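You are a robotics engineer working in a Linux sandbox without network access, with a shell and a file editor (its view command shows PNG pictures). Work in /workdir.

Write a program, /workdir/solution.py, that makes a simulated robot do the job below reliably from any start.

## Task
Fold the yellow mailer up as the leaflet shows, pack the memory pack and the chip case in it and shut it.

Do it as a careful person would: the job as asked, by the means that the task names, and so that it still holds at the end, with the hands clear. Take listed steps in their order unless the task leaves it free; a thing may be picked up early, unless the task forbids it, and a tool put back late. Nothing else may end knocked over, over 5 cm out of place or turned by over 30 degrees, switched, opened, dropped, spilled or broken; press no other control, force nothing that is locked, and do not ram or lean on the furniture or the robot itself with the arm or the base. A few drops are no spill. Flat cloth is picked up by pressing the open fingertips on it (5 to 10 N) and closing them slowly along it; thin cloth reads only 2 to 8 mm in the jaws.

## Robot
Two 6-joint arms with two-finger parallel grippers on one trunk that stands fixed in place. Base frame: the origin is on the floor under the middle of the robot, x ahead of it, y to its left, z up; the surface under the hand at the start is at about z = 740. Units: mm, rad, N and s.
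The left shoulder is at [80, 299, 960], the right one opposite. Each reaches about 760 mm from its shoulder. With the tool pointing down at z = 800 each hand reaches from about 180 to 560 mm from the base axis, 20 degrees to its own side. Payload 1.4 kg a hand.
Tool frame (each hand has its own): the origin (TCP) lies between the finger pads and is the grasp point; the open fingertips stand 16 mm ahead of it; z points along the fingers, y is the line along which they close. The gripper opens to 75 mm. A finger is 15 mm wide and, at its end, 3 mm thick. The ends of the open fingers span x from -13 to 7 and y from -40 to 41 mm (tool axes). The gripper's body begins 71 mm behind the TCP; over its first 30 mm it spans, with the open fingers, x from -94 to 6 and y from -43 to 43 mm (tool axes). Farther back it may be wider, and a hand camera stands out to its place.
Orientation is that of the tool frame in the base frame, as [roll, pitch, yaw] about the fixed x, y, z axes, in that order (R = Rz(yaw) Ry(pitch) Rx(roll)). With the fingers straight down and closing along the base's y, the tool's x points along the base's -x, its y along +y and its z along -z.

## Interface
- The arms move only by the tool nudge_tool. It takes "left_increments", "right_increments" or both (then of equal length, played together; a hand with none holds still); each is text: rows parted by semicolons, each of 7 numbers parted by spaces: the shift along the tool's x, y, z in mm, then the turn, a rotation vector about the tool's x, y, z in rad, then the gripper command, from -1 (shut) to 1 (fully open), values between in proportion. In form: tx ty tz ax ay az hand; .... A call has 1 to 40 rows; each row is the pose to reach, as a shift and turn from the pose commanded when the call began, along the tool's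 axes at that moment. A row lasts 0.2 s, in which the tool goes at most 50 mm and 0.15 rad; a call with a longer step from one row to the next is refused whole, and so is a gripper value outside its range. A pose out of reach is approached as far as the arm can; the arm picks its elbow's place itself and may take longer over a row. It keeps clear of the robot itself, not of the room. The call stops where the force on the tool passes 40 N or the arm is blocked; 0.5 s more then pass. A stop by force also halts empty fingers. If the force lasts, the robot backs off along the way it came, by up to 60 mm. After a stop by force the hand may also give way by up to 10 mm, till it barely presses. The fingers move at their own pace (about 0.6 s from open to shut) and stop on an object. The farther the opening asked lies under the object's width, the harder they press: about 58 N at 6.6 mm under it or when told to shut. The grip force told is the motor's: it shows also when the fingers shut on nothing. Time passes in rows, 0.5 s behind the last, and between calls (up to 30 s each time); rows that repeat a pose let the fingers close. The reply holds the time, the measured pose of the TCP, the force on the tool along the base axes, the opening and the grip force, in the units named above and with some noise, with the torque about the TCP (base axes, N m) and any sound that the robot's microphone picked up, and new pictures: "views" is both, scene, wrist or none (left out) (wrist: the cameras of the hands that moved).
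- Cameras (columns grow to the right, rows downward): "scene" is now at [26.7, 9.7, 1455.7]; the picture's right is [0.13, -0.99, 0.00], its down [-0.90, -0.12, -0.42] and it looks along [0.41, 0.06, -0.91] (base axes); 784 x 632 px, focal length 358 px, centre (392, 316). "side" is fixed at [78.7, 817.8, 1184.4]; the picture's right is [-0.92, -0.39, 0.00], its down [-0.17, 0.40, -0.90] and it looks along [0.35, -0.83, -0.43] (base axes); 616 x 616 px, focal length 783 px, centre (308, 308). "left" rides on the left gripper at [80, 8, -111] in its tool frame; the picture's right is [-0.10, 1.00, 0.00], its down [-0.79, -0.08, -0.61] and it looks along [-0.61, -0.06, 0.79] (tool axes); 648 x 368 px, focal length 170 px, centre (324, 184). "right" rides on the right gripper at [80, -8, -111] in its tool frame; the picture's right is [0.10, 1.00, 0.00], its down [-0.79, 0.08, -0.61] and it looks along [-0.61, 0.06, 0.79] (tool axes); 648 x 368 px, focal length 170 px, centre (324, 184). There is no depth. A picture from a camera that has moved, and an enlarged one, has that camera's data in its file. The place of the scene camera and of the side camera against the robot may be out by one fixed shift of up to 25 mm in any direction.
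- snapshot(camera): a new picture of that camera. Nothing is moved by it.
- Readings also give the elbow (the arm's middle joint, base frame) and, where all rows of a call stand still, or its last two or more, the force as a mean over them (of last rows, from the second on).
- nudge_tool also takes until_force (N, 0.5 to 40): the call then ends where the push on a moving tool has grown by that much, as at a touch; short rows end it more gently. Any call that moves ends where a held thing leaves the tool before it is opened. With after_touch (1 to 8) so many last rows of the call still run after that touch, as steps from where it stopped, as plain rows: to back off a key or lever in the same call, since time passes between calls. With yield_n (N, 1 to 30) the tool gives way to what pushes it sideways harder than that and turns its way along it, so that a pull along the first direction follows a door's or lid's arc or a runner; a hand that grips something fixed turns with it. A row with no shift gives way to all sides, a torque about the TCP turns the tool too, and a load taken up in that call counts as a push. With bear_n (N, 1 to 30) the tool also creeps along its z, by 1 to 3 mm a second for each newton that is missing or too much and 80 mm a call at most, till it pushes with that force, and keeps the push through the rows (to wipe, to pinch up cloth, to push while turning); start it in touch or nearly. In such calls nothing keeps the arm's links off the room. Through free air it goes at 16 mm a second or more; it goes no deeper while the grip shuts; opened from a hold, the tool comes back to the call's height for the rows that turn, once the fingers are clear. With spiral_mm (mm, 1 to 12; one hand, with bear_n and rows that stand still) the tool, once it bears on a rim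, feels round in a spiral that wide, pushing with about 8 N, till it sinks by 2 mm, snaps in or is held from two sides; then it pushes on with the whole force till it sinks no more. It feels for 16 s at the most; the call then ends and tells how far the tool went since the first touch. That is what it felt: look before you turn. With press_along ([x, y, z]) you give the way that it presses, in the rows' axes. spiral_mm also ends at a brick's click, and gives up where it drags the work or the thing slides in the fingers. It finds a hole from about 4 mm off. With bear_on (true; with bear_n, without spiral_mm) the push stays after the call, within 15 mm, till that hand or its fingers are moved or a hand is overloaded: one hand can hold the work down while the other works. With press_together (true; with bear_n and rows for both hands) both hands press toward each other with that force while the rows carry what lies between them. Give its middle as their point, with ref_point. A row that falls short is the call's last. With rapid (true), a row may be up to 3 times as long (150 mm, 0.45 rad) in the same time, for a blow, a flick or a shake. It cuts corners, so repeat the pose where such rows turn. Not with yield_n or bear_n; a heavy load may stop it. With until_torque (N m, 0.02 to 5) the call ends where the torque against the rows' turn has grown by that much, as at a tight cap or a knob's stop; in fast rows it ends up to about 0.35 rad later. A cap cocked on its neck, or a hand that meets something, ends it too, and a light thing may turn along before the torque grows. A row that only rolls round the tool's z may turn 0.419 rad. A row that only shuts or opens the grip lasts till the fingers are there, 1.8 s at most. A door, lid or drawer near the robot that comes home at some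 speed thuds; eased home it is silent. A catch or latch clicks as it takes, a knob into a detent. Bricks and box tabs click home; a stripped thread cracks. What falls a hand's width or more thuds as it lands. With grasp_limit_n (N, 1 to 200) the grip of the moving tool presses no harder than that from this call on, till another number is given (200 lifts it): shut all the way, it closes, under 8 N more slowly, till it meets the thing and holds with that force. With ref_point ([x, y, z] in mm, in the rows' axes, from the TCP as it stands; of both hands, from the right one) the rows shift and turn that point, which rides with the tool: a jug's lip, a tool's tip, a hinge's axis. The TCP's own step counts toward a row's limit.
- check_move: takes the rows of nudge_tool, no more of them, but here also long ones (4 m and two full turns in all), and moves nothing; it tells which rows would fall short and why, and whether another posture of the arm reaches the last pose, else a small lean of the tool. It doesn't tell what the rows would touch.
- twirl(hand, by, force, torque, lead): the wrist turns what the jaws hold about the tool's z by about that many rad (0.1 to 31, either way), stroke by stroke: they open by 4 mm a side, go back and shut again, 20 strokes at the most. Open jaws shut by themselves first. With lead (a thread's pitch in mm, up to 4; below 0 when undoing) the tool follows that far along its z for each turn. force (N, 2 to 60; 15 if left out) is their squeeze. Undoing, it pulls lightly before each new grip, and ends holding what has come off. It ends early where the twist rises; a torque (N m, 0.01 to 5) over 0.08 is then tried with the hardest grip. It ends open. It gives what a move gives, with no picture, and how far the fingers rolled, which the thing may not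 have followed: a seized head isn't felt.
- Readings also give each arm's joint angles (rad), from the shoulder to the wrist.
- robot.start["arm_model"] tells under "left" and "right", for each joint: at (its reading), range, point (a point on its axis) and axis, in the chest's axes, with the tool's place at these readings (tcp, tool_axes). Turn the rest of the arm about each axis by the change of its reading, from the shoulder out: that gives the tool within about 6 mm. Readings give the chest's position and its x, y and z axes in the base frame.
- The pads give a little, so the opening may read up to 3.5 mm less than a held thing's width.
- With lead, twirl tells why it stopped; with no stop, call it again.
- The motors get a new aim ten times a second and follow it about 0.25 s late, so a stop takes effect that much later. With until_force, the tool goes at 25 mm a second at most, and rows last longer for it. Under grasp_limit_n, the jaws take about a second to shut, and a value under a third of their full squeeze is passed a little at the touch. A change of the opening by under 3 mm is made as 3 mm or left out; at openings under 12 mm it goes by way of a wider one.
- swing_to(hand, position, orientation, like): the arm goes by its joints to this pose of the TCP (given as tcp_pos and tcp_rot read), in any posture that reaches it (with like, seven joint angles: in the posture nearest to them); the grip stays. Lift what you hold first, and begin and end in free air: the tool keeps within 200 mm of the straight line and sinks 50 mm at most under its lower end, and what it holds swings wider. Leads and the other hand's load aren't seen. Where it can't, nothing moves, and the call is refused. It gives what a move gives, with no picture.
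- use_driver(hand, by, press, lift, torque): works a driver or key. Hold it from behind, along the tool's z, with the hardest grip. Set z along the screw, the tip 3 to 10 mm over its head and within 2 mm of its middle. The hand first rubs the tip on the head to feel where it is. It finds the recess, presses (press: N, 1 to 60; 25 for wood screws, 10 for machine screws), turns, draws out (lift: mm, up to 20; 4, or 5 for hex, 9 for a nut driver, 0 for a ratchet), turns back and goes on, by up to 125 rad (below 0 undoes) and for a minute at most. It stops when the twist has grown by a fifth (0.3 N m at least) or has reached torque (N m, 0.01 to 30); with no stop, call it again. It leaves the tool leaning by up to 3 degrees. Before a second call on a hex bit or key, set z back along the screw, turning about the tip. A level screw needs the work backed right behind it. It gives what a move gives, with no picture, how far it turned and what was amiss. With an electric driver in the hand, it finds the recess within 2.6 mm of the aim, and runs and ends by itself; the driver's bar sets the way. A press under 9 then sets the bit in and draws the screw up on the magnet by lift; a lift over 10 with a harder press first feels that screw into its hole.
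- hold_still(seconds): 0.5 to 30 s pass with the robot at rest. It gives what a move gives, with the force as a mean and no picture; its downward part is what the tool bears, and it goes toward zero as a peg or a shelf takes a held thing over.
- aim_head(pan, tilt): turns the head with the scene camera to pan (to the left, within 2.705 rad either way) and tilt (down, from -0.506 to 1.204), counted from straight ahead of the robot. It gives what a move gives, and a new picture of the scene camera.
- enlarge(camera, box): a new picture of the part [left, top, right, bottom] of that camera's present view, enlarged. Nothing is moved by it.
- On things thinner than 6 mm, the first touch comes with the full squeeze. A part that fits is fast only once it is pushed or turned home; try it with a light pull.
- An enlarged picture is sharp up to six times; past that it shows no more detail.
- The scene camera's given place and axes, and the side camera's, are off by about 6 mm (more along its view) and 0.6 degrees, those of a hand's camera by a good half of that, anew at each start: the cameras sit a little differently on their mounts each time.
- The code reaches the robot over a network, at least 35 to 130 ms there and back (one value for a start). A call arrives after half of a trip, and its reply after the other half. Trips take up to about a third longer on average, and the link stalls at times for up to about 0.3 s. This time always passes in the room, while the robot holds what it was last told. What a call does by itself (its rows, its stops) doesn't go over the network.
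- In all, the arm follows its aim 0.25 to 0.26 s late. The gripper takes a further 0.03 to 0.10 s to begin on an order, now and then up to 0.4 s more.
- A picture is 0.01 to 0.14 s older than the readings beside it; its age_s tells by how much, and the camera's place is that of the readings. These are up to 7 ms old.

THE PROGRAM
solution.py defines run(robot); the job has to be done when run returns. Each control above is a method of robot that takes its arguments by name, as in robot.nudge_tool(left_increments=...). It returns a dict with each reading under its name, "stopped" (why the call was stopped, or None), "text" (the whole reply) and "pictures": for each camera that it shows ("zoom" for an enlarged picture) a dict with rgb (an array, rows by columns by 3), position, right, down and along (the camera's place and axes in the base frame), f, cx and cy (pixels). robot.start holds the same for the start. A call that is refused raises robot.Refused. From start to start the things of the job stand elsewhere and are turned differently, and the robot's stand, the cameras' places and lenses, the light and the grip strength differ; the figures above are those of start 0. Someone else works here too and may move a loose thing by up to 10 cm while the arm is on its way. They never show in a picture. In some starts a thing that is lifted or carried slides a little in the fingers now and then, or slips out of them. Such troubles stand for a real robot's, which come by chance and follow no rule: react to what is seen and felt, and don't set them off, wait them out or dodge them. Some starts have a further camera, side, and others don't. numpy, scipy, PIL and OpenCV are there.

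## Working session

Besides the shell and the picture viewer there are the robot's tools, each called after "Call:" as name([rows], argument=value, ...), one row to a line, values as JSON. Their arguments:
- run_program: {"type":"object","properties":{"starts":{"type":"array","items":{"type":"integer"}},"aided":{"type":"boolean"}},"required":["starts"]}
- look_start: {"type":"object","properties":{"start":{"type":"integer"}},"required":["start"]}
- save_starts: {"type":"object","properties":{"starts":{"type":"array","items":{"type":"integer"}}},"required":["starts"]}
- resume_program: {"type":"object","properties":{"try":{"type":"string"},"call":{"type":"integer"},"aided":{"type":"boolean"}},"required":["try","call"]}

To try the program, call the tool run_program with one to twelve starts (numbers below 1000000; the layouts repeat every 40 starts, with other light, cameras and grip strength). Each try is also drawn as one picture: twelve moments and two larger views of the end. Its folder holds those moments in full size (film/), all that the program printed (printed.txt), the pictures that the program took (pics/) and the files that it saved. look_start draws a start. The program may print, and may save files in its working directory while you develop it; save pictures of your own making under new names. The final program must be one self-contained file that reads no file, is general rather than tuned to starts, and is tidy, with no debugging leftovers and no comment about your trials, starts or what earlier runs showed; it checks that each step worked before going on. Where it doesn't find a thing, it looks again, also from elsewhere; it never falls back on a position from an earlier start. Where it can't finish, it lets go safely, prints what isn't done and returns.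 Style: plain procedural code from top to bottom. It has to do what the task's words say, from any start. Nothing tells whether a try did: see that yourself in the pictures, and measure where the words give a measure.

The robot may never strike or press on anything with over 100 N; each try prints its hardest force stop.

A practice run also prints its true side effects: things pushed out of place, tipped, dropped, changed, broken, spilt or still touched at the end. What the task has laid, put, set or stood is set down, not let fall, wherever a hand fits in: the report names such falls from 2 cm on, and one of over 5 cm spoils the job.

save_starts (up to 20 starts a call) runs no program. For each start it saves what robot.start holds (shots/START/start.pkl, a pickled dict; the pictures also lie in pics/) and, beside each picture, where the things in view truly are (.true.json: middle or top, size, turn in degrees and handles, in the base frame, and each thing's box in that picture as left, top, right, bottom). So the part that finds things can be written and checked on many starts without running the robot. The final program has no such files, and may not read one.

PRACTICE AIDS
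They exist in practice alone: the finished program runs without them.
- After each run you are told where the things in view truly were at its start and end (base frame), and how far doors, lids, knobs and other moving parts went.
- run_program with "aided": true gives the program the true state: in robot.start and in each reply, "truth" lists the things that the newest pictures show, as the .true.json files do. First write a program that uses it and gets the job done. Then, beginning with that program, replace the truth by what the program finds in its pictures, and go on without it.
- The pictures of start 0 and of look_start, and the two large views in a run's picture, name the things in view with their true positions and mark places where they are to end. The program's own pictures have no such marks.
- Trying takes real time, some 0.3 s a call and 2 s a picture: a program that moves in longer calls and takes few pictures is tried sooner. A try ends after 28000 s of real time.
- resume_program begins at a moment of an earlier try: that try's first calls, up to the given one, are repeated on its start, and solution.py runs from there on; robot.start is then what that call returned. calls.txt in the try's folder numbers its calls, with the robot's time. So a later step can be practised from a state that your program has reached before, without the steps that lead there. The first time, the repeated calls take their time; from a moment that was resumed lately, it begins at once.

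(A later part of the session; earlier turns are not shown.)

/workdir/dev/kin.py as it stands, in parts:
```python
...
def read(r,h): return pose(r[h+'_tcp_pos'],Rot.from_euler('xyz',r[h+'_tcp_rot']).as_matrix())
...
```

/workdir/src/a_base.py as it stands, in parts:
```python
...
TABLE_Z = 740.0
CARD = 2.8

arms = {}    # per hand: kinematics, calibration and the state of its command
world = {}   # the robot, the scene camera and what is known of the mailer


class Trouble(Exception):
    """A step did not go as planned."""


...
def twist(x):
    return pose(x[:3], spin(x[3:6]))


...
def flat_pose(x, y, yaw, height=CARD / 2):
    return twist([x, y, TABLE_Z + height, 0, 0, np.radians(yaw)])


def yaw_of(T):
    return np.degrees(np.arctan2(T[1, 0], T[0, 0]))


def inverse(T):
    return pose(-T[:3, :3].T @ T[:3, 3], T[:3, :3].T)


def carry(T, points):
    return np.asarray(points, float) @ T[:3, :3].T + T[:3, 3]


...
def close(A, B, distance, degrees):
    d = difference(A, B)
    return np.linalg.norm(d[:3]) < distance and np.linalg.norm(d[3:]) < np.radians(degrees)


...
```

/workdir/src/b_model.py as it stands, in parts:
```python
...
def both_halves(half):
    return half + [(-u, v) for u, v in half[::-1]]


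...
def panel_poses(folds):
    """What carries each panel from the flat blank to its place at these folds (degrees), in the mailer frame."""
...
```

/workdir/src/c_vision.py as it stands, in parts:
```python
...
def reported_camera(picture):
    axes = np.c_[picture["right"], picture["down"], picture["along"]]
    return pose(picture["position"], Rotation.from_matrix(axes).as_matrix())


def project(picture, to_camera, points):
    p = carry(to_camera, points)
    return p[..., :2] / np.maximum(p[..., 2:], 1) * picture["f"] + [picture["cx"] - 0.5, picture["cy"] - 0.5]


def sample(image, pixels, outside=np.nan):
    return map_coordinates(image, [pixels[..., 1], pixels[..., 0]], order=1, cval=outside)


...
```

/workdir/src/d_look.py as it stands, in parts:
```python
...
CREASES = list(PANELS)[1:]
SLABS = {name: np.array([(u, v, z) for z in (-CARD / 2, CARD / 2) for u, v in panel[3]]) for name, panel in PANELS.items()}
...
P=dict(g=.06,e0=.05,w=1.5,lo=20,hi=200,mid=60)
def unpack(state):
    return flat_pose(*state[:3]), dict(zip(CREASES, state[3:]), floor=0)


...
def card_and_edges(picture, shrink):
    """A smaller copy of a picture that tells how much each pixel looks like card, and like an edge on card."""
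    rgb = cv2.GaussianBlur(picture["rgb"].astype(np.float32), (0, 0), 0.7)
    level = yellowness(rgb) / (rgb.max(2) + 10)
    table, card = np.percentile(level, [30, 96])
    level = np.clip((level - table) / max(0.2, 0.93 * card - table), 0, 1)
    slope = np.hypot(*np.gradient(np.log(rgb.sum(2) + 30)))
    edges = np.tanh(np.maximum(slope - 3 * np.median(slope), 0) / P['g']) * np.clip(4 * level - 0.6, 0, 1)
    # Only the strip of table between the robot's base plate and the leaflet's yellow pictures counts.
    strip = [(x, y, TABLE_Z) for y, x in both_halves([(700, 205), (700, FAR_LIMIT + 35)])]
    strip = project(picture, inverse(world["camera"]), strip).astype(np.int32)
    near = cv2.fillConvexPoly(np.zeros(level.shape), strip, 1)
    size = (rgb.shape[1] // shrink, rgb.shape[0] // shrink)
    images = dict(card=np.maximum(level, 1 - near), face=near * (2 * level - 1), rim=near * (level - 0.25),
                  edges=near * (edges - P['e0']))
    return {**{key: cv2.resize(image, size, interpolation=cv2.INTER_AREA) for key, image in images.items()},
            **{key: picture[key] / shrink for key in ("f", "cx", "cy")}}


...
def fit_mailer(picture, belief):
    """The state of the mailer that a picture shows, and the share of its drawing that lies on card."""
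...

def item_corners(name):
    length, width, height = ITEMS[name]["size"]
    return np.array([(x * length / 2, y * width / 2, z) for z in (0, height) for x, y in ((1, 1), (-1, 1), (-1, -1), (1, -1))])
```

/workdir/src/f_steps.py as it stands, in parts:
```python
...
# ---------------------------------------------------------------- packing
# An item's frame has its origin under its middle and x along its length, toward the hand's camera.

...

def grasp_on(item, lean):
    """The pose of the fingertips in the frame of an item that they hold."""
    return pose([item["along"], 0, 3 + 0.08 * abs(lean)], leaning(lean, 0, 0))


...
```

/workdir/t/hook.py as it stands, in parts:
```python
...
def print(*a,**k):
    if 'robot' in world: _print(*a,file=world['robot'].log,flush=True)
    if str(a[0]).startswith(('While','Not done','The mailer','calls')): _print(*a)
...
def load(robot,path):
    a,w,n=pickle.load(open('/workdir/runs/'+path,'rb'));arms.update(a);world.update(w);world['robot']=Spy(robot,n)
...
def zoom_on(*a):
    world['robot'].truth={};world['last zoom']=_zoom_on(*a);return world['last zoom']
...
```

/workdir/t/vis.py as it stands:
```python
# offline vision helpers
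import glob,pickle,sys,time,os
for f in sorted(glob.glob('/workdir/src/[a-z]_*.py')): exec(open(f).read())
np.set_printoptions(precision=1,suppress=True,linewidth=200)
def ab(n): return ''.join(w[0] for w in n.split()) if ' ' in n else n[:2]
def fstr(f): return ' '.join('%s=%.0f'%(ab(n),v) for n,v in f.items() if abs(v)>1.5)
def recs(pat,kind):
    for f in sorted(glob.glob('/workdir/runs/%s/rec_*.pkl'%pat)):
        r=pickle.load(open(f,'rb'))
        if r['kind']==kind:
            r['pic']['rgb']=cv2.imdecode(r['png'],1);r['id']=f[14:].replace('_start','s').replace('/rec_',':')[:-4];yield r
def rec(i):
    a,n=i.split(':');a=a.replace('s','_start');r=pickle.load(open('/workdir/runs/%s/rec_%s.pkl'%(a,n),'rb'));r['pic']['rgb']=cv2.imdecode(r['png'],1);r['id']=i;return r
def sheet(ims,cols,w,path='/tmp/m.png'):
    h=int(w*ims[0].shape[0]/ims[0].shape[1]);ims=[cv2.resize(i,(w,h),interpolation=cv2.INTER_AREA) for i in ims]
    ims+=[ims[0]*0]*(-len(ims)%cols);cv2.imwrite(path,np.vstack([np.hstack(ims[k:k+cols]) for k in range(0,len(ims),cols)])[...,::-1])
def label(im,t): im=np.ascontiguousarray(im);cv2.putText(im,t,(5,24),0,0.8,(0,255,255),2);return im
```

View /tmp/m.png

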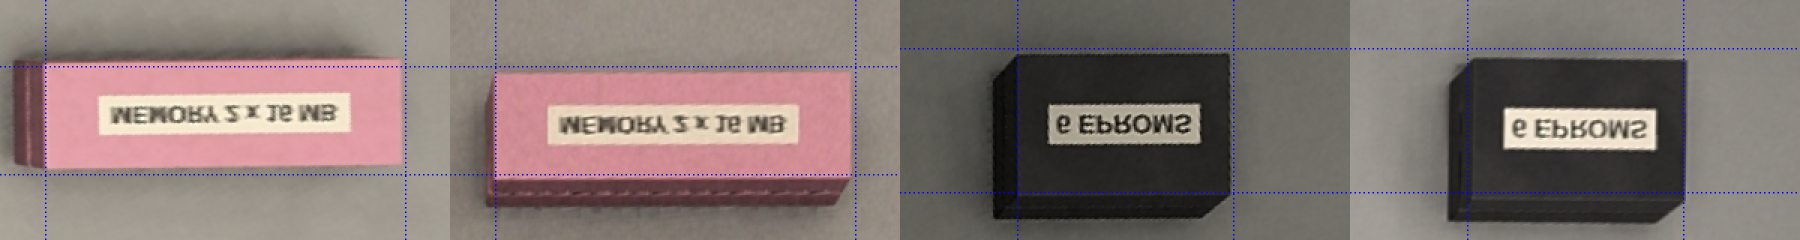

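```bash
cd /workdir; python3 - <<'E'
p='/workdir/src/d_look.py';s=open(p).read()
a=s.index("def item_corners")
s=s[:a]+'''def look(*handled):
    """See where the mailer is and how it is folded; the creases that were just handled may have changed freely."""
    firmness = [0, 0, 0] + [P['lo'] if name in handled else P['hi'] for name in CREASES]
    for margin in (14, 14, 70, 30):
        box = world["box"]
        state = np.r_[box[:2, 3], yaw_of(box), [world["folds"][name] for name in CREASES]]
        corners = [carry(T, SLABS[name]) for name, T in panel_poses(world["folds"]).items()]
        room = [(u, v, z) for u in (-140, 140) for v, z in ((-125, 0), (80, 215))]
        picture = zoom_on(inverse(world["camera"]) @ box, np.vstack(corners + [room]), margin)
        state, on_card = fit_mailer(picture, (state, np.array(firmness)))
        if on_card > 0.8:
            world["box"], world["folds"] = unpack(state)
            if close(box, world["box"], 25, 10):
                return
    raise Trouble("the mailer is not to be made out")


# ---------------------------------------------------------------- seeing the items
# An item's frame has its origin under its middle and x along its length.

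def item_corners(name):
    length, width, height = ITEMS[name]["size"]
    return np.array([(x * length / 2, y * width / 2, z) for z in (0, height) for x, y in both_halves([(1, -1), (1, 1)])])


def match_item(name, picture, camera, middle, reach, step, yaws):
    """The place near middle where an item's colour stands out most from its label and from what is around it."""
    length, width, height = ITEMS[name]["size"]
    half, count = int((length / 2 + 16) / step), int(reach / step)
    offsets = step * np.arange(-count - half, count + half + 1)
    x, y = np.meshgrid(offsets, offsets)
    colour = cv2.GaussianBlur(np.log(picture["rgb"] + 15.0) @ ITEMS[name]["tint"], (0, 0), 0.6)
    pixels = project(picture, inverse(camera), np.dstack([x, y, 0 * x + height]) + middle)
    view = sample(colour, pixels, np.median(colour)).astype(np.float32)
    x, y = (axis[count:-count, count:-count] for axis in (x, y))
    found = []
    for yaw in np.radians(yaws):
        along, across = np.abs(x * np.cos(yaw) + y * np.sin(yaw)), np.abs(y * np.cos(yaw) - x * np.sin(yaw))
        label, top, wider = (np.clip(np.minimum(a - along, b - across) / step + 0.5, 0, 1) for a, b in (
            (0.35 * length, 6.7), (length / 2, width / 2), (length / 2 + 9, width / 2 + 9)))
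        body, label, around = (cv2.matchTemplate(view, np.float32(part / part.sum()), cv2.TM_CCORR)
                               for part in (top - label, label, wider - top))
        _, value, _, spot = cv2.minMaxLoc(np.sqrt(np.maximum(body - label, 0) * np.maximum(body - around, 0)))
        found.append((value, twist([*(middle + [*(step * (np.array(spot) - count)), 0]), 0, 0, yaw])))
    return max(found, key=lambda item: item[0])


def see_item(name, picture, camera, middle, reach):
    """An item's frame if it lies within reach of middle, and at that height; else None."""
    _, rough = match_item(name, picture, camera, middle, reach, 3, np.arange(0, 180, 7.5))
    contrast, T = match_item(name, picture, camera, rough[:3, 3], 8, 0.7, yaw_of(rough) + np.arange(-8, 8.1))
    return T if contrast > ITEMS[name]["contrast"] else None
'''
open(p,'w').write(s)
p='/workdir/src/f_steps.py';s=open(p).read()
a=s.index("# An item's frame has");b=s.index("def grasp_on")
s=s[:a]+"\n"+s[b:]
open(p,'w').write(s)
p='/workdir/src/a_base.py';s=open(p).read()
s=s.replace('''CARD = 2.8
''','''CARD = 2.8
# Per item: its size, the mix of log colours by which it stands out and the least contrast that this has to give;
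# the hand that takes it, that hand's lean and its place along the item; its place, turn and tilt in the mailer.
ITEMS = {
    "memory pack": dict(size=(120, 36, 16), tint=(1, -1.5, 0.5), contrast=0.0,
                        hand="left", lean=15, along=5, place=(0, 7, 1.4), turn=180, tilt=16),
    "chip case": dict(size=(72, 48, 17), tint=(-1, 0, 0), contrast=0.0,
                      hand="right", lean=30, along=10, place=(0, 6, 17.4), turn=-90, tilt=0)}
''')
open(p,'w').write(s)
E
cat > t/it.py <<'E'
exec(open('/workdir/t/vis.py').read())
import json
def see(name,p,cam,mid,reach):
    _,rough=match_item(name,p,cam,np.array(mid,float),reach,3,np.arange(0,180,7.5))
    return match_item(name,p,cam,rough[:3,3],8,.7,yaw_of(rough)+np.arange(-8,8.1))
def err(T,W): d=(inverse(flat_pose(*W[:2,3],yaw_of(W)))@T);return np.r_[d[:2,3],(yaw_of(d)+90)%180-90]
S={}
def add(k,i,c,e=None):
    S.setdefault(k,[]).append((c,e if e is not None else np.zeros(3),i))
pat=sys.argv[1]
for r in recs(pat,'item'):
    n=r['name'];W=r['where']
    if W is None: continue
    if r['hand']: c,T=see(n,r['pic'],r['cam'],[*(W[:2,3]+[20,-20]),740],120);add((n,'hand'),r['id'],c,err(T,W))
    else:
        c,T=see(n,r['pic'],r['cam'],[*(W[:2,3]+[20,-20]),740],150);add((n,'zoom'),r['id'],c,err(T,W))
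    o=[k for k in ITEMS if k!=n][0];c,T=see(o,r['pic'],r['cam'],[*W[:2,3],740],150);add((o,'NEG'),r['id'],c)
for r in recs(pat,'look'):
    if 'pack the' in r['doing'] or 'roll the right' in r['doing']:
        for n in ITEMS:
            t=r['truth'].get(n);W=None if t is None else r['t2w']@flat_pose(*t['centre'][:2],t['yaw'])
            inb=W is not None and np.linalg.norm((W-r['box'])[:2,3])<40
            if n=='memory pack' and 'chip' in r['doing']: continue
            c,T=see(n,r['pic'],r['camera'],carry(r['box'],ITEMS[n]['place']),40);add((n,'box' if inb else 'NEGbox'),r['id'],c,err(T,W) if inb else None)
for k,v in sorted(S.items()):
    c=np.array([x[0] for x in v]);E=np.array([x[1] for x in v]);w=v[np.argmax(np.abs(E).max(1))]
    print(k,len(v),'c %.2f %.2f %.2f'%(c.min(),np.median(c),c.max()),v[np.argmax(c) if 'NEG' in k[1] else np.argmin(c)][2],'err med',np.median(E,0),'max',np.abs(E).max(0),w[2])
E
export OMP_NUM_THREADS=1 OPENBLAS_NUM_THREADS=1; time python3 t/it.py '0[89][089]*'
```

```text
('chip case', 'NEG') 46 c 0.10 0.16 0.32 088s20:048 err med [0. 0. 0.] max [0. 0. 0.] 088s0:022
('chip case', 'NEGbox') 25 c 0.05 0.09 0.22 088s7:300 err med [0. 0. 0.] max [0. 0. 0.] 088s7:300
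('chip case', 'box') 6 c 0.45 0.49 0.57 090s8:370 err med [-10.   -0.   -0.2] max [11.9  1.2  1.5] 090s22:395
('chip case', 'hand') 14 c 0.50 0.62 0.98 088s5:027 err med [-3.3 -0.3  0.3] max [12.8  1.6  2.4] 090s3:339
('chip case', 'zoom') 34 c 0.52 0.61 0.74 088s7:049 err med [-0.4  1.7  0.1] max [2.8 3.3 1.2] 090s29:047
('memory pack', 'NEG') 48 c 0.00 0.01 0.05 088s1:049 err med [0. 0. 0.] max [0. 0. 0.] 088s0:023
('memory pack', 'NEGbox') 19 c 0.04 0.05 0.06 090s29:313 err med [0. 0. 0.] max [0. 0. 0.] 088s7:300
('memory pack', 'box') 6 c 0.27 0.33 0.36 090s1:372 err med [-0.4 -0.   0. ] max [0.7 1.1 0.5] 090s8:337
('memory pack', 'hand') 13 c 0.23 0.29 0.32 090s1:047 err med [0.3 1.  0. ] max [3.1 2.7 1. ] 090s29:328
('memory pack', 'zoom') 33 c 0.18 0.25 0.31 090s29:349 err med [-0.9 -0.6  0. ] max [3.7 2.7 1.1] 090s8:022
real	0m32.790s
user	0m31.475s
sys	0m1.284s
```

```bash
cd /workdir; sed -i 's|cv2.minMaxLoc(np.sqrt(np.maximum(body - label, 0) \* np.maximum(body - around, 0)))|cv2.minMaxLoc(np.minimum(body - label, 3 * (body - around)))|' src/d_look.py; export OMP_NUM_THREADS=1 OPENBLAS_NUM_THREADS=1; python3 t/it.py '0[89][089]*'
cat > /tmp/v7.py <<'E'
exec(open('/workdir/t/it.py').read().split("pat=sys")[0])
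for s in range(40):
    st=pickle.load(open('/workdir/shots/%d/start.pkl'%s,'rb'));p=st['pictures']['scene'];cam=reported_camera(p)
    J=json.load(open(glob.glob('/workdir/shots/%d/pics/*scene.true.json'%s)[0]));J=J if isinstance(J,list) else J.get('things',J)
    for n in ITEMS:
        t=[x for x in J if x['name']==n]
        c,T=see(n,p,cam,[430,0,740],620)
        if t:
            e=err(T,flat_pose(*t[0]['centre'][:2],t[0]['yaw']));add((n,'ok' if np.abs(e).max()<35 else 'miss'),s,c,e)
        else: add((n,'hidden'),s,c)
for k,v in S.items(): print(k,len(v),' '.join('%d:%.2f'%(x[2],x[0]) for x in sorted(v,key=lambda x:x[0]*(1 if k[1]=='ok' else -1))[:9]))
E
time python3 /tmp/v7.py
```

```text
('chip case', 'NEG') 46 c 0.17 0.26 0.52 090s1:343 err med [0. 0. 0.] max [0. 0. 0.] 088s0:022
('chip case', 'NEGbox') 25 c 0.09 0.12 0.32 088s7:326 err med [0. 0. 0.] max [0. 0. 0.] 088s7:300
('chip case', 'box') 6 c 0.62 0.74 0.86 090s8:370 err med [-1.8 -0.   0. ] max [5.7 1.5 1.5] 090s3:362
('chip case', 'hand') 14 c 0.59 0.74 1.28 090s1:376 err med [-1.2 -0.   0.3] max [77.7 83.1 31.5] 090s3:339
('chip case', 'zoom') 34 c 0.85 0.97 1.13 090s8:338 err med [-0.4  1.3  0. ] max [2.6 3.3 1.2] 090s29:047
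('memory pack', 'NEG') 48 c 0.01 0.02 0.08 088s1:049 err med [0. 0. 0.] max [0. 0. 0.] 088s0:023
('memory pack', 'NEGbox') 19 c 0.03 0.05 0.07 090s29:313 err med [0. 0. 0.] max [0. 0. 0.] 088s7:300
('memory pack', 'box') 6 c 0.23 0.30 0.32 090s1:372 err med [-0.2  0.4  0. ] max [ 0.7 30.7  0.5] 090s1:372
('memory pack', 'hand') 13 c 0.23 0.29 0.32 090s1:047 err med [0.1 1.  0. ] max [4.3 2.7 1. ] 090s8:308
('memory pack', 'zoom') 33 c 0.24 0.31 0.36 090s29:349 err med [-0.9 -0.2  0. ] max [2.8 2.5 1. ] 090s8:022
('memory pack', 'ok') 34 17:0.07 30:0.08 33:0.08 27:0.10 32:0.12 38:0.12 19:0.13 36:0.15 15:0.15
('chip case', 'ok') 34 12:0.51 36:0.52 20:0.59 7:0.69 15:0.71 17:0.79 37:0.83 19:0.83 34:0.83
('memory pack', 'miss') 6 6:0.11 16:0.10 10:0.09 37:0.09 1:0.07 29:0.07
('chip case', 'miss') 6 3:1.04 13:0.98 25:0.90 23:0.72 6:0.65 11:0.62
real	0m24.236s
user	0m23.449s
sys	0m0.671s
```

```bash
cd /workdir; cat > /tmp/v8.py <<'E'
exec(open('/workdir/t/it.py').read().split("pat=sys")[0])
def draw(p,cam,n,T,t):
    im=p['rgb'].copy();px=project(p,inverse(cam),carry(T,item_corners(n)[4:]));cv2.polylines(im,[px.astype(np.int32)],True,(0,255,0),1);return label(cv2.resize(im,(784,632)),t)
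ims=[]
for s,n in [(3,1),(13,1),(25,1),(6,0),(29,0),(17,0)]:
    n=list(ITEMS)[n];st=pickle.load(open('/workdir/shots/%d/start.pkl'%s,'rb'));p=st['pictures']['scene'];cam=reported_camera(p)
    c,T=see(n,p,cam,[430,0,740],620);ims.append(draw(p,cam,n,T,'%d %s %.2f'%(s,n,c)))
r=rec('090s3:339');c,T=see('chip case',r['pic'],r['cam'],[*(r['where'][:2,3]+[20,-20]),740],120);ims.append(draw(r['pic'],r['cam'],'chip case',T,'%.2f'%c))
r=rec('090s1:372');c,T=see('memory pack',r['pic'],r['camera'],carry(r['box'],[0,7,1.4]),40);ims.append(draw(r['pic'],r['camera'],'memory pack',T,'%.2f'%c))
sheet(ims,4,490)
E
python3 /tmp/v8.py
```

```text
(no output)
```

View /tmp/m.png

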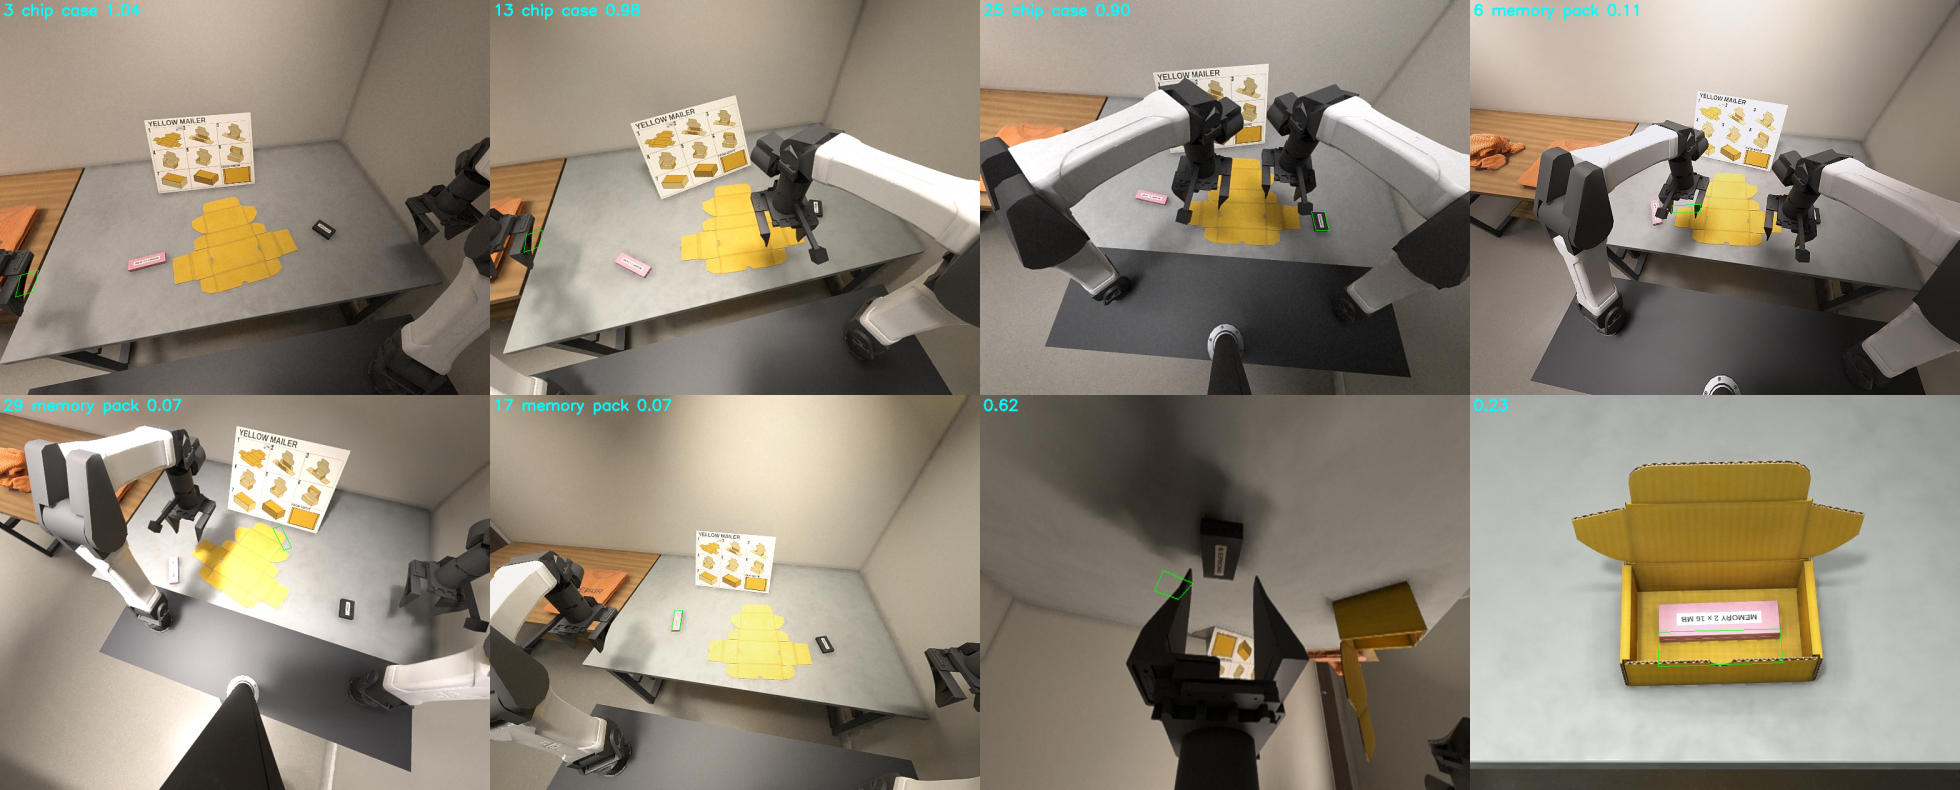

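```bash
cd /workdir; python3 - <<'E'
p='/workdir/src/d_look.py';s=open(p).read()
a=s.index("        label, top, wider =");b=s.index("        found.append((value, twist")
s=s[:a]+'''        label, top, wider = (np.clip(np.minimum(a - along, b - across) / step + 0.5, 0, 1) for a, b in (
            (0.35 * length, 6.7), (length / 2, width / 2), (length / 2 + 9, width / 2 + 9)))
        body, squares, label, around = (
            cv2.matchTemplate(image, np.float32(part / part.sum()), cv2.TM_CCORR)
            for image, part in ((view, top - label), (view ** 2, top - label), (view, label), (view, wider - top)))
        unevenness = np.sqrt(np.maximum(squares - body ** 2, 0))
        _, value, _, spot = cv2.minMaxLoc(np.minimum(body - label, 3 * (body - around)) - KK * unevenness)
'''+s[b:]
s=s.replace("def item_corners","import os;KK=float(os.environ.get('KK',1.2))\ndef item_corners")
open(p,'w').write(s)
E
export OMP_NUM_THREADS=1 OPENBLAS_NUM_THREADS=1; (KK=1 python3 t/it.py '0[89][089]*' >/tmp/a &  KK=1.6 python3 t/it.py '0[89][089]*' >/tmp/b; wait); cat /tmp/a /tmp/b;  KK=1.3 python3 /tmp/v7.py
```

```text
('chip case', 'NEG') 46 c -0.00 0.00 0.12 090s29:328 err med [0. 0. 0.] max [0. 0. 0.] 088s0:022
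('chip case', 'NEGbox') 25 c -0.17 -0.06 0.02 090s3:335 err med [0. 0. 0.] max [0. 0. 0.] 088s7:300
('chip case', 'box') 6 c 0.46 0.57 0.74 090s8:370 err med [ 2.1 -0.1  0. ] max [5.6 1.1 0.6] 090s3:362
('chip case', 'hand') 14 c 0.35 0.54 1.00 090s1:376 err med [-1.1 -0.   0.4] max [4.2 1.8 1.2] 088s36:027
('chip case', 'zoom') 34 c 0.74 0.83 0.99 088s20:049 err med [-0.4  1.4  0. ] max [2.6 3.3 1.2] 090s29:047
('memory pack', 'NEG') 48 c -0.01 -0.00 0.01 090s29:023 err med [0. 0. 0.] max [0. 0. 0.] 088s0:023
('memory pack', 'NEGbox') 19 c -0.02 -0.02 -0.00 090s1:328 err med [0. 0. 0.] max [0. 0. 0.] 088s7:300
('memory pack', 'box') 6 c 0.18 0.25 0.27 090s1:372 err med [-0.4  0.1  0. ] max [0.7 1.1 0.5] 090s8:337
('memory pack', 'hand') 13 c 0.13 0.23 0.27 090s1:047 err med [0.1 1.  0. ] max [4.3 2.7 1. ] 090s8:308
('memory pack', 'zoom') 33 c 0.20 0.27 0.31 090s29:349 err med [-0.9 -0.2  0. ] max [3.7 2.7 1. ] 090s8:022
('chip case', 'NEG') 46 c -0.01 -0.00 0.00 088s17:022 err med [0. 0. 0.] max [0. 0. 0.] 088s0:022
('chip case', 'NEGbox') 25 c -0.29 -0.13 -0.06 090s11:310 err med [0. 0. 0.] max [0. 0. 0.] 088s7:300
('chip case', 'box') 6 c 0.37 0.48 0.68 090s8:370 err med [ 2.1 -0.1  0. ] max [5.6 1.1 1.5] 090s3:362
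('chip case', 'hand') 14 c 0.21 0.42 0.83 090s1:376 err med [-1.4 -0.   0.4] max [4.2 2.  1.2] 088s36:027
('chip case', 'zoom') 34 c 0.65 0.75 0.90 088s5:024 err med [-0.4  1.4  0.1] max [2.6 3.3 1.2] 090s29:047
('memory pack', 'NEG') 48 c -0.01 -0.00 0.00 088s0:027 err med [0. 0. 0.] max [0. 0. 0.] 088s0:023
('memory pack', 'NEGbox') 19 c -0.05 -0.03 -0.01 089s1:323 err med [0. 0. 0.] max [0. 0. 0.] 088s7:300
('memory pack', 'box') 6 c 0.15 0.22 0.24 090s1:372 err med [-0.4  0.1  0. ] max [0.7 1.1 0.5] 090s8:337
('memory pack', 'hand') 13 c 0.08 0.20 0.23 090s1:047 err med [0.1 1.  0. ] max [4.3 2.7 1. ] 090s8:308
('memory pack', 'zoom') 33 c 0.18 0.24 0.29 090s29:349 err med [-0.9 -0.2  0. ] max [3.7 2.7 1. ] 090s8:022
('memory pack', 'ok') 35 32:0.01 12:0.02 33:0.02 37:0.02 17:0.03 6:0.03 30:0.04 15:0.06 19:0.06
('chip case', 'ok') 33 20:0.25 7:0.34 22:0.52 17:0.55 16:0.56 32:0.57 38:0.57 31:0.57 18:0.58
('memory pack', 'miss') 5 16:0.00 29:0.00 10:0.00 1:0.00 27:0.00
('chip case', 'miss') 7 25:0.62 11:0.31 15:0.24 23:0.19 6:0.17 36:0.12 12:0.07
```

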